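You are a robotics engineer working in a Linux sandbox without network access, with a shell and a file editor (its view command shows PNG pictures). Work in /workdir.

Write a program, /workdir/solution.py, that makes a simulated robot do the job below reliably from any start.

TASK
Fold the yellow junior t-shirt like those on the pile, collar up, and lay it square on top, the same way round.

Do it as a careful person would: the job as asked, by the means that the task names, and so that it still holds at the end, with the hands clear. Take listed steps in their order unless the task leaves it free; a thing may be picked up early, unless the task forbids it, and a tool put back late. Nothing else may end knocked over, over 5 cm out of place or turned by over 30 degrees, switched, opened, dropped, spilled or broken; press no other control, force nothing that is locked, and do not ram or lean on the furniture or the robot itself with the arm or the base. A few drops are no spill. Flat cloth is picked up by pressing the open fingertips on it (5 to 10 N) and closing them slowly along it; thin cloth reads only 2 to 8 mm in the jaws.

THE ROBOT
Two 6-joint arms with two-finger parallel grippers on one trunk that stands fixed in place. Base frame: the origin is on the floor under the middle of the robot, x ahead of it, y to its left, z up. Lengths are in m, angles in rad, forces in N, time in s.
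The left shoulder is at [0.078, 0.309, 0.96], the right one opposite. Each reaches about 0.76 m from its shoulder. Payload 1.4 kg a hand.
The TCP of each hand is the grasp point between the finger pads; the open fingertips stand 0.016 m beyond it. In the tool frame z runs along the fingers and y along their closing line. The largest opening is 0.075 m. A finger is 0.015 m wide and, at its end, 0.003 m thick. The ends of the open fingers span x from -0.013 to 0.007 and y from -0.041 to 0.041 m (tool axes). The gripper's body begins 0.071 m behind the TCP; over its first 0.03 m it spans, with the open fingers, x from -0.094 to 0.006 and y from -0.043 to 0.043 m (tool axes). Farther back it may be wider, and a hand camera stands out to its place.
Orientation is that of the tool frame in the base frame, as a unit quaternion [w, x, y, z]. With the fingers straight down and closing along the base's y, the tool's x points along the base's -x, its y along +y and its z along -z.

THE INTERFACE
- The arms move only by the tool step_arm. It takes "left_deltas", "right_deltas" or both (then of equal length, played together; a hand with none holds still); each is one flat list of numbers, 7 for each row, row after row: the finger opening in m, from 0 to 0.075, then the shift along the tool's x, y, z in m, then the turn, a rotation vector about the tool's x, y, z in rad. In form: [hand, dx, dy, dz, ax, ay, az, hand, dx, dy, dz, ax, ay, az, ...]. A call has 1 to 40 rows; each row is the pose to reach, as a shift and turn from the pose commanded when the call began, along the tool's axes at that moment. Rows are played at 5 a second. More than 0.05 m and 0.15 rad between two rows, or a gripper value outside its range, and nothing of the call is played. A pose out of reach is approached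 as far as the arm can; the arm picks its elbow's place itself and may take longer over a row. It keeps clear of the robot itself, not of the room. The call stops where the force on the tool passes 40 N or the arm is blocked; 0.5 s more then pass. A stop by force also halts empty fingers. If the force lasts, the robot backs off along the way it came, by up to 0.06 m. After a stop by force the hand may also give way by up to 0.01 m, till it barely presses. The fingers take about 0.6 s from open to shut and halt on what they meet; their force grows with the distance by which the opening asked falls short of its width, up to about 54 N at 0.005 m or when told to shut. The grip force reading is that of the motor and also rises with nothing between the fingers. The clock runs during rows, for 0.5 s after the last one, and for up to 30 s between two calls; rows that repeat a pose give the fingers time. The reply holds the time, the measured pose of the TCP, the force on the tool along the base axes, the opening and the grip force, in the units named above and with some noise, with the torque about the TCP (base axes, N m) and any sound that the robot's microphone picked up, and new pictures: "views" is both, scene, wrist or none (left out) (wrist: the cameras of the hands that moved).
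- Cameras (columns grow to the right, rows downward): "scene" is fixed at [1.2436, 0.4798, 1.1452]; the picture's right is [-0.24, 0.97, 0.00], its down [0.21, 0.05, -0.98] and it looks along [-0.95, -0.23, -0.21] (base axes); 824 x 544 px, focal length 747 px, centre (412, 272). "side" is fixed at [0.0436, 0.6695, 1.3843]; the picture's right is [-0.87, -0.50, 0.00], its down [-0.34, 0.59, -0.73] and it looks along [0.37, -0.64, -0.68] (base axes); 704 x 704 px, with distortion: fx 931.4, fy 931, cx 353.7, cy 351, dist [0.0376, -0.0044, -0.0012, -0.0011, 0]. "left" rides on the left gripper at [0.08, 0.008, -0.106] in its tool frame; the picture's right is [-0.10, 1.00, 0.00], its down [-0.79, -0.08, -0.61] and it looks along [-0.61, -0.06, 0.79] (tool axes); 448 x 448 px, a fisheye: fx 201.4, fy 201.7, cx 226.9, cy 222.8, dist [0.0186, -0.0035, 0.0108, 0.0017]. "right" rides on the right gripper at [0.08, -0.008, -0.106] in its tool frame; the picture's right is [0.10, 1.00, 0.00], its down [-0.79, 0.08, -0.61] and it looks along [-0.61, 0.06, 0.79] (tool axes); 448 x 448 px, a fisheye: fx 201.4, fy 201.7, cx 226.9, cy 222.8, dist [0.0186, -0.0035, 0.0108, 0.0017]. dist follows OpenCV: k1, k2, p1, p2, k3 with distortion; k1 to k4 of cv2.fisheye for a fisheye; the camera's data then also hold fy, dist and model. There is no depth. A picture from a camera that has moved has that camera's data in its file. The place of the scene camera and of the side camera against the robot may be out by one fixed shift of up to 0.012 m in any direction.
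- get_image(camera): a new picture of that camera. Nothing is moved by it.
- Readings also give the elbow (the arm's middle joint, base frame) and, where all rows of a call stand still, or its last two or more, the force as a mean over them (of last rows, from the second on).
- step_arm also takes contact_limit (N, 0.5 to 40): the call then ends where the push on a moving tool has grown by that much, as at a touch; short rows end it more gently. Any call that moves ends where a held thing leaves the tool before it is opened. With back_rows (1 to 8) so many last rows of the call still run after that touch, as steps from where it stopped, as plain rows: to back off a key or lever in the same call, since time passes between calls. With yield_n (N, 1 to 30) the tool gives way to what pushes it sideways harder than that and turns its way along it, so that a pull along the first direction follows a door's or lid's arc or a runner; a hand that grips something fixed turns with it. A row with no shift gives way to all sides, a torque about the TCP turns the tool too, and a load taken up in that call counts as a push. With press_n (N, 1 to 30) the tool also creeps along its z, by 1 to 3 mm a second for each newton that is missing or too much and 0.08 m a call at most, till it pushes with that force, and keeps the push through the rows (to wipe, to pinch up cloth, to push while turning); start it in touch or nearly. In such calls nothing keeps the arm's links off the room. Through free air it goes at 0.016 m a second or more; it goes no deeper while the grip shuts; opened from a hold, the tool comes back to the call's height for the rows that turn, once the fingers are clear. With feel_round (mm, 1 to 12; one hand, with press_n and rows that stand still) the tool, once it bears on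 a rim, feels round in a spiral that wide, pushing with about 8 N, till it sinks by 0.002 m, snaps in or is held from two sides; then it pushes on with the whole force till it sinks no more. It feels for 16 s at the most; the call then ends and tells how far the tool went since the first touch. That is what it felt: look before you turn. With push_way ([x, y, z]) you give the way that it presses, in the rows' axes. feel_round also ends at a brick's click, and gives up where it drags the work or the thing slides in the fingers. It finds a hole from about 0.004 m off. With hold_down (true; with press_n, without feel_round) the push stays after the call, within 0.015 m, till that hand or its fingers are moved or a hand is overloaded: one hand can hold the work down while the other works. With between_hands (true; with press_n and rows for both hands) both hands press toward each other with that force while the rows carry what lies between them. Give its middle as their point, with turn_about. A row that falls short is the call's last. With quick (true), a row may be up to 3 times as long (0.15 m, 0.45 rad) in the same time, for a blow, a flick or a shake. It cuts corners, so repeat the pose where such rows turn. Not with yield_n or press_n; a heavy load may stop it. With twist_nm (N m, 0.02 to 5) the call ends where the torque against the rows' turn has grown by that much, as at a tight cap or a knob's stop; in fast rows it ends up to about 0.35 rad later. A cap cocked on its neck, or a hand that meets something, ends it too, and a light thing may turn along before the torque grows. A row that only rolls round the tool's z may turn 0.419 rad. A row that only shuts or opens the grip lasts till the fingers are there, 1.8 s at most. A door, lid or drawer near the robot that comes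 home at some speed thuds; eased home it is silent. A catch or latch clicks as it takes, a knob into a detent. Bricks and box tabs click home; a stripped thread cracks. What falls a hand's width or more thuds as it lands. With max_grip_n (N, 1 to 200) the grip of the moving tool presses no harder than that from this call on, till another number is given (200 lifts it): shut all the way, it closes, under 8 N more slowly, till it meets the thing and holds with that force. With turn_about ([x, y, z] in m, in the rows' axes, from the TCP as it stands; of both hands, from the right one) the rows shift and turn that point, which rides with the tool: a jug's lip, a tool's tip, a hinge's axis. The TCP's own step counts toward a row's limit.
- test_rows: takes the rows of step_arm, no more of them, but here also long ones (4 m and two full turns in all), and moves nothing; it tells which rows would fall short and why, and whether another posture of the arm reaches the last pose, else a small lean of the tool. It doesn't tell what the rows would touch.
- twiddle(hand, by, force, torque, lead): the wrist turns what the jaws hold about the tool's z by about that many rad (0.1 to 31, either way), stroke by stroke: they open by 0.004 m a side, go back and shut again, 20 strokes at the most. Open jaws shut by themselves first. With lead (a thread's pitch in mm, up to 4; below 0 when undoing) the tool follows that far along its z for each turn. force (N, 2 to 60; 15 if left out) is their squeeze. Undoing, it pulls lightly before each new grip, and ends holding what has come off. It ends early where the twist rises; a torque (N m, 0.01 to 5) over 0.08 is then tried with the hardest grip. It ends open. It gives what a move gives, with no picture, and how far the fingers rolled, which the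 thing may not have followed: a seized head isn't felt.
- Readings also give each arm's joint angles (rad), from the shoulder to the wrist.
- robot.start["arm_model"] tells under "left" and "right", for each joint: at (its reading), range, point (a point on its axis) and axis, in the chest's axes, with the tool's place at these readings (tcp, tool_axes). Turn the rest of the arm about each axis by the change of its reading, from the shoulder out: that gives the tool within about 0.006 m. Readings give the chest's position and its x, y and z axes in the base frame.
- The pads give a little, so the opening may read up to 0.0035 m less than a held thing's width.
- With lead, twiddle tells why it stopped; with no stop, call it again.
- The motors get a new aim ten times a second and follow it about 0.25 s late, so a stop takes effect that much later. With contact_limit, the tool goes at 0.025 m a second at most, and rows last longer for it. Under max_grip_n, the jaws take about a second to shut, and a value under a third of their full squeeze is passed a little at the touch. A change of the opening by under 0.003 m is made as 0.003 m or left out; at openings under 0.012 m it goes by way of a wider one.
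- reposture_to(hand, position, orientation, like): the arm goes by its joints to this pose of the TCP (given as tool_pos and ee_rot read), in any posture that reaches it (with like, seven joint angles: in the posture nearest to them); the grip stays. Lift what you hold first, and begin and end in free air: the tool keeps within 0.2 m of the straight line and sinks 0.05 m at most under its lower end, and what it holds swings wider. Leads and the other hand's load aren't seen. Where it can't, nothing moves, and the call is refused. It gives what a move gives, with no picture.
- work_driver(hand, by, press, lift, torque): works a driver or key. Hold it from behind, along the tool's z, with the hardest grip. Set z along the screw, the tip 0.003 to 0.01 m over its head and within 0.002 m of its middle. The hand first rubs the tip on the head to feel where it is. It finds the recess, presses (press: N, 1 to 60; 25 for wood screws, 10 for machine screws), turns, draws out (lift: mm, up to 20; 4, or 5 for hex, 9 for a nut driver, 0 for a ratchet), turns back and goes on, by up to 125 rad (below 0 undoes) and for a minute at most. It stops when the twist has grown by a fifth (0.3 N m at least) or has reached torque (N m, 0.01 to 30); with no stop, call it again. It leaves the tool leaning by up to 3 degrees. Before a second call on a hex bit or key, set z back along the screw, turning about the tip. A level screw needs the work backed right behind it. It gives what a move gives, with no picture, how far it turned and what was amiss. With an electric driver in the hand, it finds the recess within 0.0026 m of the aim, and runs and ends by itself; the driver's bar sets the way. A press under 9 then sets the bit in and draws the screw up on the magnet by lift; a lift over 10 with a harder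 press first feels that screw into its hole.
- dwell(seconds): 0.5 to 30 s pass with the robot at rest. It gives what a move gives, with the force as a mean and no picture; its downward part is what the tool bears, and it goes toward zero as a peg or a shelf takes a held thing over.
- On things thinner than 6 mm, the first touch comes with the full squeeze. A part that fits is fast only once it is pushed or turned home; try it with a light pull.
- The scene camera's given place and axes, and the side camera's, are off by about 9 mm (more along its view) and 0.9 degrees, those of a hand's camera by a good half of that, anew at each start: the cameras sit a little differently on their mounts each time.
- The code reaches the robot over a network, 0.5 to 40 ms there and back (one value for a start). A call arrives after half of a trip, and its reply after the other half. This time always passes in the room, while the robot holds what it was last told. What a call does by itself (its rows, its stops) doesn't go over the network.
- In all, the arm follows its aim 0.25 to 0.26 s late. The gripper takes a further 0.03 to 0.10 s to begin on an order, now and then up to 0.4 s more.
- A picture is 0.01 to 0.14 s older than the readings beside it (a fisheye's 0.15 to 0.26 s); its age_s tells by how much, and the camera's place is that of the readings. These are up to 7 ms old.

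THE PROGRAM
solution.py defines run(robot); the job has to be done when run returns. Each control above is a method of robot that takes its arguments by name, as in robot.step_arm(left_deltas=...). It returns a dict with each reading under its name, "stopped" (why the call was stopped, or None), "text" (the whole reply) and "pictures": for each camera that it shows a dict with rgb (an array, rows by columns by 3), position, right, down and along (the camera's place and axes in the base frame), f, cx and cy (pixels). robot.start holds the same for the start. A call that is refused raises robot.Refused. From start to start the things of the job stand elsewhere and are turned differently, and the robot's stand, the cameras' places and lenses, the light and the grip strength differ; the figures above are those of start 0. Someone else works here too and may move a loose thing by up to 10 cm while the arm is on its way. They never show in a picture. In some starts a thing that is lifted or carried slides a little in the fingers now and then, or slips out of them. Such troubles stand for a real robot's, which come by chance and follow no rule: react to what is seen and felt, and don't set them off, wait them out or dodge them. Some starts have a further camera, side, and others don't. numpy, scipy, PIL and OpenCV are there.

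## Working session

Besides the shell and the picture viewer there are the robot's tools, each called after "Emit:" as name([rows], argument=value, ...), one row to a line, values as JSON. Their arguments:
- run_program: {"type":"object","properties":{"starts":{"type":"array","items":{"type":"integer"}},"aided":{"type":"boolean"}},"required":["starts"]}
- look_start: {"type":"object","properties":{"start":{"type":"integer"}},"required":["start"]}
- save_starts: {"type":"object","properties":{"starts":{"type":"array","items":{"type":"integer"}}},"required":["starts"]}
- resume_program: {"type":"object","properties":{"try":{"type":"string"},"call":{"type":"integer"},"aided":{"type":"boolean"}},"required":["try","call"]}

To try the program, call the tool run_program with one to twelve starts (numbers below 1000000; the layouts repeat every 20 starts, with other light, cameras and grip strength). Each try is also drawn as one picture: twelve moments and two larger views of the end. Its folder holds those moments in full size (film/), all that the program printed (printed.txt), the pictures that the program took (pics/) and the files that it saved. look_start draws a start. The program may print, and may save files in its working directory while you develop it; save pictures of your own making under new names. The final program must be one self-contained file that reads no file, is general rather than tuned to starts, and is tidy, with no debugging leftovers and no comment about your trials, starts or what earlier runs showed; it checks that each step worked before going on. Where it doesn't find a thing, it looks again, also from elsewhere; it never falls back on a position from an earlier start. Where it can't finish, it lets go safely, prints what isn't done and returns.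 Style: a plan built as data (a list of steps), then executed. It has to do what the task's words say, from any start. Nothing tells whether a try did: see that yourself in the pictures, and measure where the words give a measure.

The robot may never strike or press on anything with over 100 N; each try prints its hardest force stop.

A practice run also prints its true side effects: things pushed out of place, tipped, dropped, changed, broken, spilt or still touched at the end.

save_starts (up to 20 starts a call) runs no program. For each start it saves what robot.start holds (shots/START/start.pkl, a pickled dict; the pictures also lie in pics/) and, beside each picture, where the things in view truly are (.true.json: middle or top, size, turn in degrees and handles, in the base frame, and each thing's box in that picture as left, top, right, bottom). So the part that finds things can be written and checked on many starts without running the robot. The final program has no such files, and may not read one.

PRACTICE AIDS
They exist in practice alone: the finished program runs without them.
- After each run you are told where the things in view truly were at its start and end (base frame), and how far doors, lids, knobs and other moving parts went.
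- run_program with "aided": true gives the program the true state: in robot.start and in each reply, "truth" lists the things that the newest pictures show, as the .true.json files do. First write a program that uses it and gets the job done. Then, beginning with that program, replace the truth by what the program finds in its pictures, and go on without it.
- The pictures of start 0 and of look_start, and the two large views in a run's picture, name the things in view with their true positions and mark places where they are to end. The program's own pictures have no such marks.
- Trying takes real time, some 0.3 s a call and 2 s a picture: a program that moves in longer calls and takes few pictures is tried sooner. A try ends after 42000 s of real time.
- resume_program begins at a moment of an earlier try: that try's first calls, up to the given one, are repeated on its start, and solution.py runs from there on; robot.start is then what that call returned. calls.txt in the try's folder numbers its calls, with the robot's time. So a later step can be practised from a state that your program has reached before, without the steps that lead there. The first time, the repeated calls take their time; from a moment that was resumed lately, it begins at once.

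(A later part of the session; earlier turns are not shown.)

```bash
cd /workdir && cat src/f_site.py src/g_job.py src/h_plan.py
```

```text
# ---------------------------------------------------------------- where the shirt is laid

# A way of laying down what hangs from both hands, which stand abreast. The path gives distance ahead,
# height (each for both hands, or for the left and the right) and forward tilt of the fingers, from a
# place on that level; the last two give the area covered.
Laying = namedtuple("Laying", "width lean level path extent half_width")

BY_SLEEVES = Laying(0.42, 10, TABLE, [(-0.04, 0.44, 0), (-0.08, 0.34, 0), (0.19, 0.07, 0), (0.23, 0.035, 0)], (0, 0.3), 0.2)
BY_HEM = Laying(0.31, 10, TABLE, [(0.25, 0.47, 0), (0.4, 0.44, 0), (0.38, 0.38, 0), (0.03, 0.05, 0), (0, 0.02, 0)],
                (0, 0.4), 0.22)
IN_HALF = Laying(0.28, 10, TABLE, [(0.12, 0.3, 0), (0.17, 0.26, 0), (0.14, 0.21, 0), (-0.075, 0.04, 30), (-0.11, 0.015, 40)],
                 (-0.11, 0.14), 0.22)
BY_SIDE = Laying(0.155, 22, TABLE, [(-0.09, 0.05, 0), (-0.02, 0.2, 0), (0.02, 0.36, 0)], (0, 0), 0)
ON_PILE = Laying(0.16, 20, PILE_TOP, [(-0.04, 0.34, 45), ((-0.015, 0.025), 0.265, 50), ((0.07, 0.09), (0.205, 0.215), 50),
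                                      ((0.122, 0.135), (0.16, 0.175), 50), (0.085, (0.135, 0.15), 50), (-0.03, 0.07, 55),
                                      (-0.07, 0.035, 55)], (0, 0), 0)


def waypoints(laying, place):
    path = []
    for aheads, heights, tilt in laying.path:
        poses = abreast(at(place.middle, laying.level), place.heading, laying.width, rad(laying.lean), rad(tilt))
        path.append({hand: Pose(tip + ahead * unit(place.heading) + height * UP, frame) for (hand, (tip, frame)), ahead, height
                     in zip(poses.items(), np.broadcast_to(aheads, 2), np.broadcast_to(heights, 2))})
    return path


def crosswise(place):
    """The same place, facing the shirt's right side."""
    return Place(place.middle, place.heading - np.pi / 2)


def side_grip(place):
    """The hands on the left fold line of the shirt folded in half."""
    return abreast(at(place.middle + 0.098 * unit(place.heading + np.pi / 2), TABLE), place.heading - np.pi / 2,
                   0.15, rad(24))


def strain(motion, path, grip=None):
    """How hard it is for the arms to go along a path and to pinch with given poses."""
    costs = np.array([motion.choose(poses)[1] for poses in path])
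    total = 0.04 * costs.sum() + np.maximum(0, costs - 3.2).sum() + costs[-1]
    return total + (2 * motion.choose(grip, level=12)[1] if grip else 0)


def places(xs, ys, headings):
    x, y, heading = combinations(xs, ys, rad(headings))
    return Place(np.column_stack([x, y, 0 * x]), heading)


def overlap(laying, sites, pile):
    """How far the area covered at each site reaches into the pile's room."""
    local = (pile_points(pile) - sites.middle[:, None]) @ turn(2, sites.heading)
    inside = np.minimum(np.minimum(local[..., 0] - laying.extent[0], laying.extent[1] - local[..., 0]),
                        laying.half_width - abs(local[..., 1]))
    return np.maximum(0, inside.max(1) + 0.02)


def cheapest(costs, further):
    """The index whose cost, with its further cost, is the least."""
    best = np.inf, None
    for i in np.argsort(costs):
        if costs[i] < best[0]:
            best = min(best, (costs[i] + further(i), i))
    return best[1]


def spreading_site(motion, table, piles, laying, borne, grip):
    """Where the shirt's near end is best laid: it needs the table from so far ahead, and is taken up so far ahead."""
    sites = places(np.arange(0.28, 0.56, 0.03), np.arange(-0.2, 0.33, 0.04), np.arange(-15, 61, 15))
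    costs = 30 * np.maximum(0, -table.depth(rectangle(sites, borne, grip + 0.15, 0.19)).min(1))
    costs += sum(40 * overlap(laying, sites, pile) for pile in piles)
    costs += 3 * abs(sites.middle[:, 0] + grip - 0.36) + 4 * (sites.middle[:, 1] - 0.08) ** 2 + 0.6 * sites.heading ** 2

    def effort(i):
        site = select(sites, i)
        path = waypoints(laying, site)
        return strain(motion, [path[1], path[-1]],
                      abreast(at(site.middle + grip * unit(site.heading), TABLE), site.heading, 0.28, rad(10)))

    return select(sites, cheapest(costs, effort))


def folding_sites(motion, table, pusher):
    """Places for the shirt folded in half and for the pile beside it, where both arms work best."""
    halves = places(np.arange(0.44, 0.59, 0.035), np.arange(-0.1, 0.19, 0.04), [35, 45, 55])
    overhang = np.maximum(0, -table.depth(rectangle(halves, -0.1, 0.2, 0.14)).min(1))
    half_costs = 30 * overhang
    for i in np.nonzero(overhang < 0.04)[0]:
        site = select(halves, i)
        half_costs[i] += strain(motion, [waypoints(IN_HALF, site)[k] for k in (1, -1)], side_grip(site))
    half_costs[overhang >= 0.04] = np.inf
    piles = places(np.arange(0.37, 0.59, 0.03), np.arange(-0.36, 0.37, 0.04), [50, 60, 70, 80])
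    pile_costs = np.where(table.depth(piles.middle) > 0.1, pusher.remaining(piles) + (piles.middle[:, 1] > 0), np.inf)
    pairs = np.array([half_costs + 40 * overlap(IN_HALF, halves, pile) for pile in map(Place._make, zip(*piles))])
    pile_costs += pairs.min(1)
    best = np.inf, None
    for i in np.argsort(pile_costs):
        if pile_costs[i] < best[0]:
            path = waypoints(ON_PILE, crosswise(select(piles, i)))
            best = min(best, (pile_costs[i] + strain(motion, [path[k] for k in (0, 3, -1)]), i))
    return select(halves, pairs[best[1]].argmin()), select(piles, best[1]), best[0]
# ---------------------------------------------------------------- the job

# Where the right hand looks round at first (the left mirrors it): fingertip, yaw, tilt, way of the tilt.
SURVEY = [((0.42, -0.14, 0.97), 0, 0, 0), ((0.50, -0.26, 0.98), 95, 15, 0), ((0.56, -0.24, 1.08), 15, 50, 15),
          ((0.60, -0.20, 0.95), -60, 35, 10), ((0.33, -0.20, 0.93), 50, 20, 100), ((0.42, -0.36, 0.97), -105, 0, 0),
          ((0.42, -0.42, 0.99), -15, 20, -105)]


# How cloth is pinched (lean of the fingers, their opening) and drawn taut (step in width, pull on the hands).
Hold = namedtuple("Hold", "lean jaws stride tension")
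SLEEVES, HEM, SIDES = Hold(36, 0.05, 0.05, 0.028), Hold(10, 0.035, 0.03, 0.02), Hold(10, 0.05, 0.02, 0.018)
ANY_CLOTH, FOUR_LAYERS = 0.0009, 0.0042  # the least that the shut jaws read


def other(hand):
    return HANDS[hand == "left"]


class Job:
    log = hook = staticmethod(lambda *a: None)  # DEV

    def __init__(self, robot):
        self.motion = Motion(robot)
        self.arms = self.motion.arms
        self.lenses = {hand: Lens(robot.start["pictures"][hand], self.arms[hand].pose(self.motion.reading(hand)))
                       for hand in HANDS}
        self.calibration = Calibration(self.arms)
        self.table = self.shirt = None  # outlines
        self.middle, self.heading = None, 0.0  # where the loose shirt lies
        self.pile = self.home = None  # where the pile is, and where it belongs
        self.half_site = self.pile_site = None  # where the shirt is folded in half, and the pile waits for it
        self.way_back = None  # plans the pushes that take the pile home
        self.top_print = None  # once the shirt is on the pile: the pile's place as seen from the shirt's
        self.failures = 0  # how often the present step has failed

    # ---- looking

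    def photograph(self, joints, hands=None):
        """Go to these joints and take a picture with each of the hands."""
        self.motion.jaws.update(dict.fromkeys(joints, Lens.JAWS))
        self.motion.glide(joints, hold=2, views="wrist")
        readings = {hand: self.motion.reading(hand) for hand in HANDS}
        views = [View(hand, self.lenses[hand], self.motion.reply["pictures"][hand]["rgb"], readings, self.arms)
                 for hand in hands or joints]
        self.calibration.place(views)
        for view in views:
            self.calibration.add(view)
        return views

    def look(self, points, spots):
        """Look at points from above a spot for each hand; a hand with none keeps out of the way."""
        options = {hand: self.lenses[hand].vantages(arm, points, spots[hand]) if hand in spots
                   else (arm.parked[None], np.zeros(1)) for hand, arm in self.arms.items()}
        return self.photograph(self.motion.pick(options)[0], spots)

    def nearer_hand(self, point):
        return min(HANDS, key=lambda hand: length(point - self.arms[hand].base))

    def tie(self, sights, z):
        for part in (1, 2):
            self.calibration.tie([sight.view for sight in sights], [sight[part] for sight in sights], z)
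        self.calibration.fit()

    def look_everywhere(self):
        views = []
        for tip, yaw, tilt, toward in SURVEY:
            poses = {hand: Pose(np.array(tip) * [1, side, 1] + 0.03 * self.failures * UP,
                                downward(rad(side * yaw + 10 * self.failures), rad(tilt), rad(side * toward)))
                     for hand, side in zip(HANDS, (-1, 1))}
            views += self.photograph(self.motion.choose(poses)[0])
        self.calibration.fit()
        return views

    def survey(self):
        """Look all round: find the arms' errors, the pile, the table and the loose shirt."""
        views = self.look_everywhere()
        sights = agreeing(prints(views, PRINT_LEVEL, (0.4, 0), 1.0), PRINT_LEVEL)
        if not sights:
            raise Setback("the pile is not in sight")
        self.tie(sights, PRINT_LEVEL)
        self.pile = place_of(sights, PRINT_LEVEL)
        self.table = find_table(views, self.pile.middle)
        self.middle = Shape(views, Plot(self.pile.middle, 0.7, 0.004), self.table, self.pile).middle
        self.find_pile(both=True)
        self.choose_sites()

    def choose_sites(self):
        self.way_back = Pusher(self.arms, self.table, self.pile, Pusher.LADEN)
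        self.half_site, self.pile_site, _ = folding_sites(self.motion, self.table, self.way_back)

    def look_round(self, reach):
        """Look at the loose shirt from four sides."""
        points = at(self.middle, TABLE) + np.vstack([reach * unit(np.arange(8) * np.pi / 4), np.zeros(3)])
        self.calibration.forget_shirts()
        views = []
        for way in rad([45, 135]):
            views += self.look(points, {"left": self.middle + 0.14 * unit(way), "right": self.middle - 0.14 * unit(way)})
        self.calibration.fit()
        return views

    def find_shirt(self, reach, z=None):
        """Find the loose shirt's outline; if its print shows on the level z, give the place that it tells."""
        views = self.look_round(reach)
        sights = agreeing(prints(views, z, self.middle, 0.18), z) if z else []
        sights = [sight for sight in sights if length(at(sight.view.ground(sight.flag, z), 0) - self.pile.middle) > 0.12]
        if sights:
            self.tie(sights, z)
        try:
            self.shirt = Shape(views, Plot(self.middle, 0.4, 0.002), self.table, self.pile)
        except Setback:
            self.middle = Shape(self.look_everywhere(), Plot(self.middle, 0.8, 0.004), self.table, self.pile).middle
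            raise
        self.middle = self.shirt.middle
        return self.shirt.squared(place_of(sights, z)) if sights else None

    # ---- the shirt

    def take(self, spots, jaws, least=ANY_CLOTH):
        """Pinch the cloth at a spot for each hand."""
        spots, cost = self.motion.levelled(spots)
        self.log('   take cost %.2f' % cost)
        if cost > 6:
            raise Setback("the hands cannot reach the shirt")
        self.motion.pinch(spots, jaws)
        self.log('   took', [self.motion.opening(hand) for hand in HANDS])
        if min(self.motion.opening(hand) for hand in spots) < least:
            raise Setback("a hand got too little cloth")

    def carry(self, path, **options):
        """Move the cloth that the hands hold."""
        try:
            self.motion.carry(path, **options)
        except Setback as setback:
            raise Crumpled(setback) from setback
        if min(self.motion.opening(hand) for hand in path[0]) < ANY_CLOTH:
            raise Crumpled("the cloth slipped out of a hand")

    def hang_and_lay(self, left, right, hold, laying, site):
        """Pinch the cloth at two spots, lift it, draw it taut by feel, and lay it down."""
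        width = length(left - right)
        spots = abreast(at((left + right) / 2, TABLE), bearing(left - right) - np.pi / 2, width, rad(hold.lean))
        self.take(spots, hold.jaws)
        path = [{hand: Pose(tip + height * UP, frame) for hand, (tip, frame) in spots.items()} for height in (0.02, 0.14)]
        while width < 0.56:
            self.carry(path + waypoints(laying._replace(width=width), site)[:1])
            excess = self.motion.tension() - hold.tension
            self.log('   width %.3f tension %.3f' % (width, excess + hold.tension))
            if excess > -0.008:
                width -= np.clip(excess / 0.6, -0.02, 0.04)
                break
            path, width = [], width + hold.stride
        self.hook('hang')
        self.carry(waypoints(laying._replace(width=width), site))
        self.motion.let_go(HANDS)
        self.laid(laying, site)

    def laid(self, laying, site):
        self.middle, self.heading = site.middle + np.mean(laying.extent) * unit(site.heading), site.heading

    def open_site(self):
        return spreading_site(self.motion, self.table, [self.pile], BY_SLEEVES, -0.02, 0.02)

    def open_out(self):
        """Hang the shirt up by its sleeves, and lay it down with the hem toward the robot."""
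        seen = self.find_shirt(0.12 if self.shirt is None else 0.2, TABLE + 0.008 if self.shirt else None)
        self.hook('heap')
        inset, cuff = 0.011 + 0.006 * self.failures, self.shirt.cuff()
        if seen and self.shirt.area > 0.05:
            spots = [self.shirt.outermost(seen.heading + way) - 2 * inset * unit(seen.heading + way) for way in (1.4, -1.4)]
        else:
            corner, along, inward = cuff or (self.shirt.farthest(self.middle), 0, 0)
            far = self.shirt.farthest(corner)
            way = (corner - far) / length(corner - far)
            spots = corner + (0.03 * along + 0.017 * inward if cuff else -inset * way), far + inset * way
        self.hang_and_lay(*sorted(spots, key=lambda spot: -spot[1]), SLEEVES, BY_SLEEVES, self.open_site())

    def spread(self):
        """Hang the shirt up by its hem, and lay it out flat with the collar away from the robot."""
        site = spreading_site(self.motion, self.table, [self.pile, self.pile_site], BY_HEM, 0.08, 0.19)
        self.find_shirt(0.18)
        self.hook('hem')
        left, right = self.shirt.end(self.heading)
        across = (left - right) / length(left - right)
        inward, inset = np.cross(across, UP), 0.02 + 0.006 * self.failures
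        self.hang_and_lay(left + inset * (inward - across), right + inset * (inward + across), HEM, BY_HEM, site)

    def find_print(self, reach, z):
        seen = self.find_shirt(reach, z)
        self.hook('print')
        if not seen:
            raise Crumpled("the print does not show")
        return seen

    def fold_in_half(self):
        """Lift the shirt by the line across its middle, and lay it down with the collar half on top."""
        middle, heading = seen = self.find_print(0.2, TABLE + 0.005)
        line = crosswise(Place(middle - 0.12 * unit(heading), heading))
        edges = np.array(self.shirt.span(line, 0.02))
        self.log('   flat', seen, edges, self.shirt.covers(seen, -0.26, 0.055, 0.135), self.shirt.area)
        if self.shirt.covers(seen, -0.26, 0.055, 0.135) < 0.98 - 0.02 * self.failures or np.ptp(edges) > 0.37:
            raise Crumpled("the shirt does not lie flat")
        self.hang_and_lay(*(line.middle + edge * unit(line.heading) for edge in edges + [0.022, -0.022]),
                          SIDES, IN_HALF, self.half_site)

    def fold_onto_pile(self):
        """Lift the shirt by one fold line, so that this side falls behind, and lay it on the pile over the other."""
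        self.find_pile(both=True)
        seen = self.find_print(0.17, TABLE + 0.015)
        back, front = self.shirt.span(seen, 0.08)
        self.log('   half', seen, back, front, self.shirt.span(seen, 0.2), self.shirt.covers(seen, back + 0.012, 0.05, 0.135))
        if not 0.195 < np.ptp(self.shirt.span(seen, 0.2)) < 0.26 or self.shirt.covers(seen, back + 0.012, 0.05, 0.135) < 0.96:
            raise Crumpled("the shirt is not folded in half")
        behind = 0.095 - 0.005 * self.failures
        held = Place(seen.middle + (back + behind) * unit(seen.heading), seen.heading)
        goal = Place(self.pile.middle + (behind - (front - back) / 2 + 0.008) * unit(self.pile.heading), self.pile.heading)
        path = waypoints(ON_PILE, crosswise(goal))
        self.take(side_grip(held), 0.07, FOUR_LAYERS - 0.0004 * self.failures)
        self.carry(waypoints(BY_SIDE, crosswise(held)) + path[:1])
        self.hook('hang')
        self.carry(path[1:], speed=0.11, exact=True)
        self.motion.let_go(HANDS, 0.025)
        self.middle, self.top_print = self.pile.middle, (np.zeros(3), 0.0)

    def inspect(self):
        """Look how the folded shirt lies on the pile."""
        z = PILE_TOP + 0.025
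        sights = agreeing(prints(self.look_round(0.15), z, self.middle, 0.1), z)
        self.hook('laid')
        if not sights:
            raise Setback("the print does not show")
        seen = place_of(sights, z)
        self.top_print = (self.pile.middle - seen.middle) @ turn(2, seen.heading), wrap(self.pile.heading - seen.heading)
        self.log('   top print', self.top_print)

    def free_hands(self):
        """Lay down what the hands still hold, let go and rise."""
        shut = [hand for hand in HANDS if self.motion.jaws[hand] == 0]
        holding = [hand for hand in shut if self.motion.opening(hand) >= ANY_CLOTH]
        if any(self.motion.height(hand) > TABLE + 0.11 for hand in holding):
            site, width = self.open_site(), length(self.motion.pose("left").tip - self.motion.pose("right").tip)
            self.motion.rise(HANDS)
            self.motion.carry(waypoints(BY_SLEEVES._replace(width=width), site))
            self.laid(BY_SLEEVES, site)
        if shut:
            self.motion.let_go(shut)
        self.motion.rise(HANDS)

    # ---- the pile

    def find_pile(self, both=False):
        """Look where the pile has got to, from further sides if need be."""
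        z = PRINT_LEVEL if self.top_print is None else PILE_TOP + 0.02
        middle, hand = self.pile.middle, self.nearer_hand(self.pile.middle)
        points = rectangle(self.pile, -0.09, 0.04, 0.07) + z * UP
        self.calibration.forget_shirts()
        for aside in ([0, 0, 0], [0.1, -0.08, 0], [-0.1, -0.08, 0], [0, 0.12, 0]):
            views = self.look(points, {hand: middle + aside})
            if both:
                views += self.look(points, {other(hand): middle + aside})
            sights = agreeing(prints(views, z, middle, 0.16), z)
            if sights:
                if len(sights) > 1 and self.top_print is None:
                    self.tie(sights, z)
                seen = place_of(sights, z)
                offset, swing = self.top_print or (np.zeros(3), 0)
                self.pile = Place(seen.middle + turn(2, seen.heading) @ offset, seen.heading + swing)
                return
        raise Setback("the pile is not in sight")

    def push_pile(self, pusher):
        """Push the pile, stroke by stroke, till no stroke takes it nearer to its goal."""
        for _ in range(18):
            best = pusher.next_stroke(self.pile)
            if not best:
                break
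            hand, stroke, (poses, forces) = best
            self.motion.jaws[hand] = 0.002
            self.motion.hover({hand: select(poses, 0)}, park=True)
            self.motion.push(hand, poses, forces)
            self.pile = pushed(self.pile, stroke)
            self.log('   stroke', hand, stroke, self.pile)
            self.find_pile()
            self.hook('pushed')
        away, askew = misplacement(self.pile, pusher.goal)
        if away > 0.045 or askew > rad(25):
            raise Setback("the pile is not where it should be")

    def fetch_pile(self):
        """Slide the pile to where both hands can lay the shirt on it."""
        if self.home is None:
            before = self.pile
            self.find_pile()
            self.home = self.pile
            if misplacement(before, self.home)[0] > 0.015:
                self.choose_sites()
        self.find_shirt(0.2)
        self.push_pile(Pusher(self.arms, self.table, self.pile_site, Pusher.BARE, Outline(flat(self.shirt.rim[::25]))))

    def return_pile(self):
        if self.home:
            self.push_pile(self.way_back)
# ---------------------------------------------------------------- the plan

Step = namedtuple("Step", "name action tries")
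PLAN = [
    Step("find the pile and the loose shirt", Job.survey, 3),
    Step("open the shirt out", Job.open_out, 4),
    Step("spread the shirt flat", Job.spread, 4),
    Step("slide the pile to where both hands reach it", Job.fetch_pile, 3),
    Step("fold the shirt in half", Job.fold_in_half, 4),
    Step("fold its sides under and lay it on the pile", Job.fold_onto_pile, 4),
    Step("check the folded shirt", Job.inspect, 2),
    Step("slide the pile back to its place", Job.return_pile, 3),
]
ANEW, TIDY_UP = 1, len(PLAN) - 1  # the steps to go on with when the shirt is crumpled, and when a step is given up


def run(robot):
    job = Job(robot)
    execute(job)  # DEV


def execute(job, number=0):  # DEV
    robot = job.motion.robot  # DEV
    failures, undone = dict.fromkeys(PLAN, 0), []
    number = 0
    while number < len(PLAN):
        step = PLAN[number]
        job.failures = failures[step]
        job.log('>>', step.action.__name__)
        try:
            step.action(job)
            number += 1
        except (Setback, robot.Refused) as setback:
            print(f"Could not {step.name}: {setback}")
            job.log('>> SETBACK', repr(setback))
            job.hook('setback')
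            failures[step] += 1
            if failures[step] == step.tries:
                undone += PLAN[number:max(TIDY_UP, number + 1)]
                number = max(TIDY_UP, number + 1)
            elif isinstance(setback, Crumpled):
                number = ANEW
            try:
                job.free_hands()
            except (Setback, robot.Refused) as trouble:
                print(f"Could not lay the shirt down: {trouble}")
    print("Not done: " + "; ".join(step.name for step in undone) if undone else "The shirt lies folded on the pile.")
```

```bash
cd /workdir && sed -n 60,98p src/a_head.py && sed -n 1,112p src/b_arm.py
```

```text
def select(record, index):
    return type(record)(*(field[index] for field in record))


def turn(axis, angle):
    """Rotation matrices about the base axis 0, 1 or 2."""
    angle = np.asarray(angle, float)
    i, j = (axis + 1) % 3, (axis + 2) % 3
    matrix = np.zeros(angle.shape + (3, 3))
    matrix[..., axis, axis] = 1
    matrix[..., i, i] = matrix[..., j, j] = np.cos(angle)
    matrix[..., j, i] = np.sin(angle)
    matrix[..., i, j] = -np.sin(angle)
    return matrix


def spin(vector):
    """Rotation matrices from rotation vectors."""
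    vector = np.asarray(vector, float)
    return Rotation.from_rotvec(vector.reshape(-1, 3)).as_matrix().reshape(vector.shape + (3,))


def rotvec(first, second):
    """The turn from one frame to another, in the axes of the first."""
    return Rotation.from_matrix(np.swapaxes(first, -1, -2) @ second).as_rotvec()


def downward(yaw, tilt=0.0, toward=None):
    """Fingers down, the camera looking along yaw; then the tips swung by tilt toward a heading."""
    toward = yaw if toward is None else toward
    return turn(2, toward) @ turn(1, -tilt) @ turn(2, yaw - toward) @ np.diag([-1.0, 1.0, -1.0])


def abreast(middle, ahead, width, lean=0.0, tilt=0.0):
    """Both hands side by side, cameras outward, the tips leaning together and tilted ahead."""
    swing = spin(-tilt * unit(ahead + np.pi / 2))
    return {hand: Pose(middle + side * width / 2 * unit(ahead + np.pi / 2),
                       swing @ downward(ahead - side * np.pi / 2, lean))
            for hand, side in zip(HANDS, (1, -1))}
# ---------------------------------------------------------------- the arms

class Arm:
    """Kinematics of one arm. Joints: heading, shoulder, elbow, wrist pitch, wrist yaw, roll."""

    UPPER, FORE, BEND, WRIST, SHOULDER = 0.264, 0.2522, 0.24, 0.0739, 0.02
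    TIP = np.array([-0.003, 0.0, 0.016])  # fingertip from the TCP, tool axes
    HAND = np.array([0.0437, 0.0, 0.1665]) + TIP  # fingertip from the wrist
    LOW = np.array([-2.5, -1.5, 0.0, -1.536, -1.536, -2.059])
    HIGH = np.array([2.5, 2.059, 3.054, 1.536, 1.536, 2.059])
    STIFFNESS = np.array([46.0, 70.0, 65.0, 20.0, 10.0, 4.0])
    # How far friction keeps each joint behind its aim, at least and for the weight it bears; how far it sags.
    FRICTION, FRICTION_BY_WEIGHT, SAG = np.array([[4.8, 2, 9, 8.5, 8, 8], [0, 9.5, 0, 0, 0, 0], [0, 2, 2, 1, 0, 0]]) / 1000
    # Outermost points of the hand from the fingertip: camera, rail ends, motor.
    CORNERS = np.array([[0.086, 0, -0.138], [-0.037, 0.065, -0.116], [-0.037, -0.065, -0.116],
                        [-0.087, 0, -0.116]])
    # The arm as balls: link, centre in the link's axes, radius.
    BALLS = np.array([
        (0, 0, 0, .12, .04), (0, 0, 0, .2, .046), (0, 0, 0, .273, .062),
        (1, -.035, 0, .06, .062), (1, -.032, 0, .121, .04), (1, 0, 0, .186, .036),
        (2, 0, 0, .013, .048), (2, 0, 0, .083, .036), (2, -.069, 0, .076, .034),
        (3, -.047, 0, -.14, .034), (3, -.05, .03, -.095, .028), (3, -.05, -.03, -.095, .028),
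        (3, -.085, 0, -.095, .02), (3, .085, 0, -.13, .018), (3, -.02, 0, -.05, .022),
        (3, 0, 0, -.01, .01)])
    # Errors found by calibration: joint zeros, sag under weight, camera turn, camera shift, base shift.
    USUAL = np.r_[np.zeros(6), rad([0, 0.25, -1.3, 0.6, 0.5, 0]), np.zeros(9)]
    SPREAD = np.r_[[0.04] * 6, rad([0.01, 0.1, 0.4, 0.3, 0.5, 0.3]), [0.007] * 3, [0.004] * 3, [0.01] * 3]

    def __init__(self, hand):
        self.nominal_base = np.array([0.06, 0.3 if hand == "left" else -0.3, 0.96])
        self.errors = self.USUAL.copy()
        self.parked = self.solve(self.base * [1, 1.4, 1] + [0.3, 0, 0], downward(0))[0]

    @property
    def base(self):
        return self.nominal_base + self.errors[18:]

    def links(self, q):
        """Origin and frame of upper arm, forearm, wrist and hand (the last at the fingertip)."""
        heading = turn(2, q[..., 0])
        upper = heading @ turn(1, q[..., 1])
        fore = upper @ turn(1, q[..., 2] - self.BEND)
        wrist = upper @ turn(1, q[..., 2] + q[..., 3])
        tool = wrist @ turn(0, -q[..., 4]) @ turn(2, q[..., 5])
        shoulder = self.base + self.SHOULDER * heading[..., 0]
        elbow = shoulder + self.UPPER * upper[..., 2]
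        hinge = elbow + self.FORE * fore[..., 2]
        tip = hinge + self.WRIST * wrist[..., 2] + tool @ self.HAND
        return [Pose(shoulder, upper), Pose(elbow, fore), Pose(hinge, wrist), Pose(tip, tool)]

    def pose(self, q):
        return self.links(q)[3]

    def solve(self, tip, frame):
        """Joints for a pose, and the arm's length that is left to spare."""
        wrist = tip - frame @ self.HAND - self.base
        heading = np.arctan2(wrist[..., 1], wrist[..., 0])
        local = turn(2, -heading) @ frame
        pitch = np.arctan2(local[..., 0, 2], local[..., 2, 2]) % (2 * np.pi)
        local = turn(1, -pitch) @ local
        yaw = np.arcsin(np.clip(local[..., 1, 2], -1, 1))
        roll = np.arctan2(-local[..., 0, 1], local[..., 0, 0])
        out = np.hypot(wrist[..., 0], wrist[..., 1]) - self.SHOULDER - self.WRIST * np.sin(pitch)
        up = wrist[..., 2] - self.WRIST * np.cos(pitch)
        span = np.hypot(out, up)
        bend = np.arccos(np.clip((span ** 2 - self.UPPER ** 2 - self.FORE ** 2)
                                 / (2 * self.UPPER * self.FORE), -1, 1))
        shoulder = np.arctan2(out, up) - np.arctan2(self.FORE * np.sin(bend),
                                                    self.UPPER + self.FORE * np.cos(bend))
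        elbow = bend + self.BEND
        q = np.stack([heading, shoulder, elbow, pitch - shoulder - elbow, yaw, roll], -1)
        return q, self.UPPER + self.FORE - span

    def freedom(self, q, spare, tip, frame):
        """How far a posture is from joint limits, full stretch and the robot's own beam."""
        read = q - self.errors[:6]
        limits = np.minimum(read - self.LOW, self.HIGH - read).min(-1)
        points = tip[..., None, :] + np.vstack([self.CORNERS, np.zeros(3)]) @ np.swapaxes(frame, -1, -2)
        beam = np.maximum(points[..., 0] - 0.185, abs(points[..., 1]) - 0.53).min(-1)
        return np.minimum(limits, 8 * np.minimum(spare, beam))

    def postures(self, tip, frame):
        """Joints, frames and freedom for poses, the roll being given up where it runs out."""
        roll = self.solve(tip, frame)[0][..., 5] - self.errors[5]
        frame = frame @ turn(2, np.clip(roll, -1.93, 1.93) - roll)
        q, spare = self.solve(tip, frame)
        return q, frame, self.freedom(q, spare, np.broadcast_to(tip, q.shape[:-1] + (3,)), frame)

    def balls(self, q):
        """The balls' centres where the robot itself takes them to be."""
        links = self.links(q - self.errors[:6])
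        return np.stack([links[int(b[0])].tip + links[int(b[0])].frame @ b[1:4] for b in self.BALLS], -2) - self.errors[18:]

    def axes(self, q):
        """A point on each joint's axis, and its direction."""
        upper, fore, wrist, hand = self.links(q)
        centre = wrist.tip + self.WRIST * wrist.frame[..., 2]
        across = upper.frame[..., 1]
        return (np.stack([self.base + 0 * centre, upper.tip, fore.tip, wrist.tip, centre, centre], -2),
                np.stack([UP + 0 * centre, across, across, across, -wrist.frame[..., 0],
                          hand.frame[..., 2]], -2))

    def torques(self, q, point, force):
        points, directions = self.axes(q)
        return (np.cross(point[..., None, :] - points, force) * directions).sum(-1)

    def weight(self, q):
        """The torque of the arm's weight in each joint, as a share of its usual size."""
        points = self.axes(q)[0]
        hand = points[..., 4, :] + self.pose(q).frame @ [0.005, 0, 0.05]
        masses = [(points[..., 1:3, :].mean(-2), 1.4, 2), (points[..., 2:4, :].mean(-2), 1.0, 3),
                  (points[..., 4, :], 0.8, 4), (hand, 0.7, 6)]
```

```bash
cd /workdir && cat src/e_push.py src/d_find.py
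```

```text
# ---------------------------------------------------------------- pushing the pile back

# A fingertip pushes on a face (0: toward the collar, then on round to the left), so far to the left
# of its middle, over that distance.
Stroke = namedtuple("Stroke", "face side distance")
GYRATION = 0.0066  # square of the radius at which the table's friction acts on the pile


def pushed(place, stroke, share=1.0):
    """Where a stroke, or a share of it, leaves the pile."""
    distance = share * stroke.distance
    swing = -distance * stroke.side / GYRATION
    way = place.heading + stroke.face * np.pi / 2 + swing / 2
    chord = (distance * np.sinc(swing / 2 / np.pi))[..., None]
    return Place(place.middle + chord * unit(way), place.heading + swing)


def contact(place, stroke):
    """Where the fingertip is when it touches the pile, and which way it pushes."""
    way = place.heading + stroke.face * np.pi / 2
    depth = HALF[stroke.face % 2]
    return place.middle - depth[..., None] * unit(way) + stroke.side[..., None] * unit(way + np.pi / 2), way


def misplacement(place, goal):
    return length(place.middle - goal.middle), abs(wrap(place.heading - goal.heading))


class Pusher:
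    """Plans strokes on the pile's lowest shirt that take the pile to a goal."""

    # Without and with the folded shirt riding on it: the pile's top, the force that slides it, how near its goal
    # it should end, and how far from the arm's base it can be pushed, by the angle between push and arm.
    ANGLES = rad([0, 45, 60, 75, 90, 105, 120, 150, 180])
    BARE = PILE_TOP + 0.003, 2.0, 0.03, [0.74, 0.72, 0.68, 0.68, 0.655, 0.605, 0.515, 0.455, 0.415]
    LADEN = PILE_TOP + 0.04, 2.4, 0.022, [0.73, 0.71, 0.66, 0.62, 0.57, 0.49, 0.47, 0.40, 0.38]
    CELL, CELLS = np.array([0.02, 0.02, rad(10)]), np.array([35, 41, 29])  # the grid of places round the goal
    HOPELESS = 8.0
    # The corners of the closed fingertips, and the rest of the hand: fingers, body, rail, camera and wrist.
    FINGERTIPS = np.column_stack(combinations([-0.005, 0.01], [-0.004, 0.004], [0.0]))
    HAND = np.array([(x, side * y, -z) for side in (-1, 1) for x, y, z in [
        *((x, 0.006, z) for z in (0.025, 0.045, 0.065, 0.087) for x in (0.01, -0.01 - 0.93 * z)),
        (0.01, 0.043, 0.087), (-0.091, 0.043, 0.087), (-0.037, 0.068, 0.116), (-0.105, 0, 0.116),
        (0.075, 0.02, 0.1), (0.105, 0.02, 0.125), (-0.041, 0.04, 0.18)]])

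    def __init__(self, arms, table, goal, load, obstacle=None):
        """Work out, for a grid of places, the cost of getting to the goal from each."""
        self.arms, self.table, self.goal, self.obstacle = arms, table, goal, obstacle
        self.top, self.force, self.tolerance, self.reach = load
        x, y, swing = combinations(*((np.arange(n) - n // 2) * cell for n, cell in zip(self.CELLS, self.CELL)))
        places = Place(goal.middle + np.column_stack([x, y, 0 * x]), goal.heading + swing)
        usable = np.nonzero((table.depth(places.middle) > 0.08) & (abs(places.middle[:, 0] - 0.5) < 0.26))[0]
        moves = []
        for stroke in map(Stroke._make, zip(*self.strokes(7, [0.02, 0.04, 0.065, 0.095]))):
            costs = self.cost(select(places, usable), stroke).min(0)
            starts = usable[np.isfinite(costs)]
            moves.append((starts.astype(np.int32), costs[np.isfinite(costs)].astype(np.float32),
                          self.cells(pushed(select(places, starts), stroke))))
        values = self.untidiness(places)
        for _ in range(14):
            self.values = ndimage.gaussian_filter(values.reshape(self.CELLS), 0.4)
            for starts, costs, ends in moves:
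                values[starts] = np.minimum(values[starts], costs + self.lookup(ends))

    @staticmethod
    def strokes(sides, distances):
        """Strokes that keep well away from the pile's corners."""
        face, side, distance = combinations(np.arange(4), np.linspace(-1, 1, sides), distances)
        strokes = Stroke(face, side * (HALF[1 - face % 2] - 0.04), distance)
        return select(strokes, abs(pushed(Place(0, 0), strokes).heading) < 0.85)

    def cells(self, places):
        offsets = np.column_stack([(places.middle - self.goal.middle)[:, :2], wrap(places.heading - self.goal.heading)])
        return (offsets / self.CELL + self.CELLS // 2).T.astype(np.float32)

    def lookup(self, cells):
        return ndimage.map_coordinates(self.values, cells, order=1, cval=self.HOPELESS)

    def untidiness(self, place):
        """The cost of leaving the pile at a place."""
        away, askew = misplacement(place, self.goal)
        error = (away ** 2 + (0.12 * askew) ** 2) / self.tolerance ** 2
        return np.minimum(0.2 * error + 0.1 * error ** 2, self.HOPELESS)

    def remaining(self, places):
        """The cost of getting to the goal from each place."""
        return np.minimum(self.untidiness(places), self.lookup(self.cells(places)))

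    def cost(self, place, stroke):
        """The cost of strokes for each hand."""
        margins, trespass = 1.0, 0.0
        for share in (0, 1):
            now = pushed(place, stroke, share)
            tip, way = contact(now, stroke)
            offsets = tip - [[at(self.arms[hand].base, 0)] for hand in HANDS]
            for margin in (self.table.depth(now.middle) - 0.08, self.table.depth(tip - 0.03 * unit(way)),
                           tip[:, 0] - 0.24 - 0.1 * np.maximum(0, np.cos(way)),
                           np.interp(abs(wrap(way - bearing(offsets))), self.ANGLES, self.reach) - length(offsets)):
                margins = np.minimum(margins, margin)
            if self.obstacle:
                points = np.concatenate([pile_points(now)[..., [0, 2, 6, 8], :], (tip - 0.03 * unit(way))[:, None]], 1)
                trespass += np.maximum(0, self.obstacle.depth(points).max(1) + 0.01)
        return np.where(margins < 0, np.inf,
                        0.13 + 10 * stroke.distance ** 2 + 6 * np.maximum(0, 0.02 - margins) + 10 * trespass)

    def next_stroke(self, place):
        """The best stroke, with its hand and path; None if the pile is best left where it is."""
        strokes = self.strokes(19, np.arange(0.018, 0.1, 0.011))
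        totals = self.cost(place, strokes) + self.remaining(pushed(place, strokes))
        for side, index in zip(*np.unravel_index(np.argsort(totals, axis=None)[:150], totals.shape)):
            if totals[side, index] < self.untidiness(place):
                path = self.path(HANDS[side], place, select(strokes, index))
                if path is not None:
                    return HANDS[side], select(strokes, index), path
        return None

    def postures(self, hand, tip, way):
        """Postures, with their costs, in which the closed fingertips alone touch the pile, and only its lowest shirt."""
        arm = self.arms[hand]
        heading = bearing(tip - arm.base)
        yaw, tilt, lean = combinations(rad(np.arange(-110, 111, 10)), rad([13, 20, 28, 38]), rad(np.arange(-10, 51, 10)))
        frames = spin(-tilt[:, None] * unit(way + np.pi / 2)) @ downward(heading + yaw, lean, heading)
        ends, body = (points @ frames.transpose(0, 2, 1) for points in (self.FINGERTIPS, self.HAND))
        leading = ends[np.arange(len(ends)), (ends @ unit(way)).argmax(1)]
        lowest = ends[..., 2].min(1)
        q, _ = solved = arm.solve(tip - np.column_stack([leading[:, :2], lowest]), frames)
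        freedom = arm.freedom(*solved, arm.pose(q).tip, frames)
        heights = body[..., 2] - lowest[:, None]
        behind = np.minimum(*((leading[:, None] - body) @ unit(way + error) for error in (-0.2, 0.2)))
        clearance = np.minimum(np.maximum(TABLE + heights - self.top - 0.01, behind - 0.2 * heights), heights - 0.008).min(1)
        fault = 40 * np.maximum(0, 0.08 - freedom) + 300 * np.maximum(0, np.maximum(-clearance, leading[:, 2] - lowest - 0.009))
        return q, fault + 0.2 * (1 + frames[:, 2, 2]) + 30 * np.maximum(0, 0.003 - clearance)

    def path(self, hand, place, stroke):
        """The hand's poses from before a stroke till after it, and the forces it exerts; None if it has none."""
        tips, ways = contact(pushed(place, stroke, np.array([0, 0, 0.25, 0.5, 0.75, 1, 1])), stroke)
        ahead, loaded = np.array([[-0.025, 0, 0.003, 0.003, 0.003, 0.003, -0.02], [0, 0.3, 1, 1, 1, 1, 0]])
        layers = []
        for tip, way in zip(tips + ahead[:, None] * unit(ways) + TABLE * UP, ways):
            q, cost = self.postures(hand, tip, way)
            q, cost = q[cost < 0.8], cost[cost < 0.8]
            if not len(q):
                return None
            totals = cost[None] + (layers[-1][2][:, None] + ((q - layers[-1][0][:, None]) ** 2).sum(-1) if layers else 0)
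            layers.append((q, totals.argmin(0), totals.min(0)))
        choice, path = layers[-1][2].argmin(), []
        for q, came_from, _ in layers[::-1]:
            path.insert(0, q[choice])
            choice = came_from[choice]
        if abs(np.diff(path, axis=0)).max() < 0.9:
            return self.arms[hand].pose(np.array(path)), self.force * loaded[:, None] * unit(ways)
        return None
# ---------------------------------------------------------------- finding things

def disc(radius):
    return np.hypot(*np.mgrid[-radius:radius + 1, -radius:radius + 1]) < radius + 0.5


class Plot:
    """A square grid on the table, for pictures from above."""

    def __init__(self, middle, reach, cell):
        self.middle, self.cell = at(middle, 0), cell
        steps = np.arange(-reach, reach + cell / 2, cell)
        self.points = self.middle + np.stack(np.meshgrid(steps, steps, [0.0], indexing="ij"), -1)[:, :, 0]

    def seen(self, views, images, z):
        """Each view's image on the level z; not a number where that view is blocked."""
        points = self.points + z * UP
        return np.array([np.where(view.sample(view.clear, points) > 0.99, view.sample(image, points), np.nan)
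                         for view, image in zip(views, images)])

    def cloth(self, views, z):
        """The cells on the level z that look yellow from everywhere."""
        seen = self.seen(views, [view.yellow for view in views], z)
        return (seen > 0.5).any(0) & ~(seen <= 0.5).any(0)


class Outline:
    """The convex outline of points on the table."""

    def __init__(self, points):
        self.edges = ConvexHull(np.asarray(points)[:, :2]).equations

    def depth(self, points):
        """How far points lie inside; below zero, outside."""
        return -(points[..., :2] @ self.edges[:, :2].T + self.edges[:, 2]).max(-1)


def find_table(views, pile):
    """The table top: the rectangle round the area about the shirts that looks smooth from all sides."""
    plot = Plot(pile, 1.0, 0.005)
    logs = plot.seen(views, [np.log(view.rgb.mean(-1) + 8) for view in views], TABLE)
    slopes = np.sort(np.hypot(*np.gradient(ndimage.gaussian_filter(logs, (0, 1, 1), truncate=2), axis=(1, 2))), 0)
    slope = np.take_along_axis(slopes, np.isfinite(slopes).sum(0)[None] // 2 % len(views), 0)[0]
    near, ahead = length(plot.points - plot.middle) < 0.45, plot.points[..., 0] > 0.17
    labels, _ = ndimage.label(ndimage.binary_opening(ahead & (slope < 3 * np.nanpercentile(slope[near], 20)), disc(6)))
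    top = labels == np.bincount(labels[near & (labels > 0)]).argmax()
    top |= plot.cloth(views, TABLE) & near & ahead & (length(plot.points - plot.middle) < 0.16)
    return Outline(cv2.boxPoints(cv2.minAreaRect(plot.points[top][:, :2].astype(np.float32))))


def rectangle(place, back, front, half_width):
    """Points round a rectangle about a place, or about many."""
    along, across = combinations([back, (back + front) / 2, front], [-half_width, 0, half_width])
    offsets = np.column_stack([along, across, np.zeros(9)])
    return np.asarray(place.middle)[..., None, :] + offsets @ turn(2, -np.asarray(place.heading))


def pile_points(place):
    return rectangle(place, -HALF[0], *HALF)


Print = namedtuple("Print", "view flag green")  # a view, and the pixels of the flag and of the green under it


def blobs(view, mask, z, least, most):
    """The pixels that show the middles of the mask's patches whose area on the level z fits."""
    labels, count = ndimage.label(mask)
    rim = ndimage.binary_dilation(~view.clear, iterations=3)
    for label, box in enumerate(ndimage.find_objects(labels), 1):
        rows, columns = np.array(np.nonzero(labels[box] == label)) + [[box[0].start], [box[1].start]]
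        if len(rows) >= 6 and not rim[rows, columns].any():
            pixels = np.column_stack([columns, rows])
            points = view.ground(pixels, z)
            areas = abs(np.cross(view.ground(pixels + [1, 0], z) - points, view.ground(pixels + [0, 1], z) - points)[:, 2])
            if least < areas.sum() < most:
                yield view.pixels(areas @ points / areas.sum())


def prints(views, z, near, within):
    """Every sight of the shirts' print near a spot, taken to lie on the level z."""
    found = []
    for view in views:
        green = ndimage.binary_fill_holes(ndimage.binary_closing(view.green))
        greens = list(blobs(view, green, z, 0.0011, 0.0035))
        for flag in blobs(view, view.red, z, 0.0002, 0.0016):
            point = view.ground(flag, z)
            found += [Print(view, flag, spot) for spot in greens
                      if 0.046 < length(point - view.ground(spot, z)) < 0.07 and length(point - at(near, z)) < within]
    return found


def place_of(sights, z):
    """Where a folded shirt lies, from sights of its print; near sights count most."""
    flags, greens = (np.array([sight.view.ground(sight[part], z) for sight in sights]) for part in (1, 2))
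    weights = np.linalg.norm(flags - [sight.view.position for sight in sights], axis=1) ** -4.0
    flag, green = (np.average(points, axis=0, weights=weights) for points in (flags, greens))
    heading = bearing(flag - green) - bearing(FLAG - GREEN)
    return Place(at(flag - turn(2, heading) @ FLAG, 0), wrap(heading))


def agreeing(sights, z):
    """The largest group of sights that show the print at one place."""
    flags = np.array([sight.view.ground(sight.flag, z) for sight in sights]).reshape(-1, 3)
    close = np.linalg.norm(flags[:, None] - flags, axis=-1) < 0.045
    return [sight for sight, member in zip(sights, max(close, key=sum, default=[])) if member]


def rim(plot, cloth, step=0.002):
    """Evenly spaced points round the largest patch, anticlockwise, as complex numbers."""
    cells = max(cv2.findContours(cloth.astype(np.uint8), cv2.RETR_EXTERNAL, cv2.CHAIN_APPROX_NONE)[0], key=len)[:, 0]
    points = ndimage.gaussian_filter1d(plot.points[cells[:, 1], cells[:, 0]] @ [1, 1j, 0], 1, mode="wrap")
    points = np.r_[points, points[0]]
    way = np.r_[0, np.cumsum(abs(np.diff(points)))]
    return np.interp(np.arange(0, way[-1], step), way, points)


def flat(number):
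    """The point or direction on the table that a complex number stands for."""
    return np.stack([number.real, number.imag, 0 * number.real], -1)


def right_angles(points, step=0.002):
    """Where a rim makes a clean right angle: the corner, the ways of its long and short leg, and the misfit."""
    found = []
    for points, left in ((points, 1j), (points[::-1], -1j)):
        offsets = np.arange(-32, 20)
        ideal = np.where(offsets < 0, 1, left) * offsets * step
        parts = points[(np.arange(len(points))[:, None] + offsets) % len(points)]
        ways = np.exp(1j * np.angle(parts @ (ideal - ideal.mean()).conj()))
        corners = parts.mean(1) - ways * ideal.mean()
        misfits = np.sqrt((abs(parts - corners[:, None] - ways[:, None] * ideal) ** 2).mean(1))
        best = (misfits == ndimage.minimum_filter1d(misfits, 21, mode="wrap")) & (misfits < 0.003)
        found += zip(corners[best], -ways[best], left * ways[best], misfits[best])
    return found


class Shape:
    """The loose shirt as seen from above."""

    def __init__(self, views, plot, table, pile):
        self.plot, self.table = plot, table
        room = (table.depth(plot.points) > -0.06) & (Outline(pile_points(pile)).depth(plot.points) < -0.012)
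        labels, _ = ndimage.label(ndimage.binary_opening(plot.cloth(views, TABLE + 0.004) & room, disc(round(0.004 / plot.cell))))
        self.cloth = ndimage.binary_fill_holes(labels == 1 + np.bincount(labels.ravel(), minlength=2)[1:].argmax())
        self.area = self.cloth.sum() * plot.cell ** 2
        if self.area < 0.01:
            raise Setback("the loose shirt is not in sight")
        self.sights = ndimage.binary_dilation(self.cloth, iterations=25) & (
            plot.seen(views, [view.yellow for view in views], TABLE + 0.004) > 0.5)
        self.rim = rim(plot, self.cloth)
        self.middle = plot.points[self.cloth].mean(0)

    def cuff(self):
        """A corner that lies flat and looks square from most sides, and the ways of its long and short edge."""
        found = [angle for sight in self.sights if (sight & self.cloth).sum() > 700
                 for angle in right_angles(rim(self.plot, sight)) if abs(angle[0] - self.rim).min() < 0.018]
        if not found:
            return None
        corners, longs, shorts, misfits = map(np.array, zip(*found))
        votes = ((abs(corners[:, None] - corners) < 0.02) & (abs(longs[:, None] - longs) < 0.3)
                 & (abs(shorts[:, None] - shorts) < 0.3)) / (1 + (misfits / 0.0012) ** 2)
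        return [flat(np.average(part, weights=max(votes, key=sum))) for part in (corners, longs, shorts)]

    def end(self, heading):
        """The left and the right corner of the end that points against this heading."""
        points = flat(self.rim)
        along = points @ unit(heading)
        points = points[along < along.min() + 0.14]
        return [points[(points @ unit(heading + side * 0.75 * np.pi)).argmax()] for side in (1, -1)]

    def around(self, place):
        """The rim as seen from a place: ahead and to the left, as complex numbers."""
        return (self.rim - place.middle @ [1, 1j, 0]) * np.exp(-1j * place.heading)

    def squared(self, place):
        """The place, turned square to the shirt's straight edges behind it."""
        points = self.around(place)
        slants = np.angle((np.roll(points, 15) - np.roll(points, -15)) ** 4) / 4
        edges = (points.real < -0.06) & (abs(slants) < 0.3) & (self.table.depth(flat(self.rim)) > 0.015)
        return Place(place.middle, place.heading + (np.median(slants[edges]) if edges.any() else 0))

    def span(self, place, band):
        """How far the shirt reaches back and ahead along a band through a place."""
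        points = self.around(place)
        points = points[abs(points.imag) < band].real
        return (points.min(), points.max()) if len(points) else (0.0, 0.0)

    def covers(self, place, back, front, half_width):
        """The share that the shirt covers of a rectangle about a place, as far as that is on the table."""
        inside = Outline(rectangle(place, back, front, half_width)).depth(self.plot.points) > 0
        return self.cloth[inside & (self.table.depth(self.plot.points) > 0.015)].mean()

    def outermost(self, heading):
        points = flat(self.rim)
        return points[(points @ unit(heading)).argmax()]

    def farthest(self, point):
        points = flat(self.rim)
        return points[length(points - point).argmax()]
```

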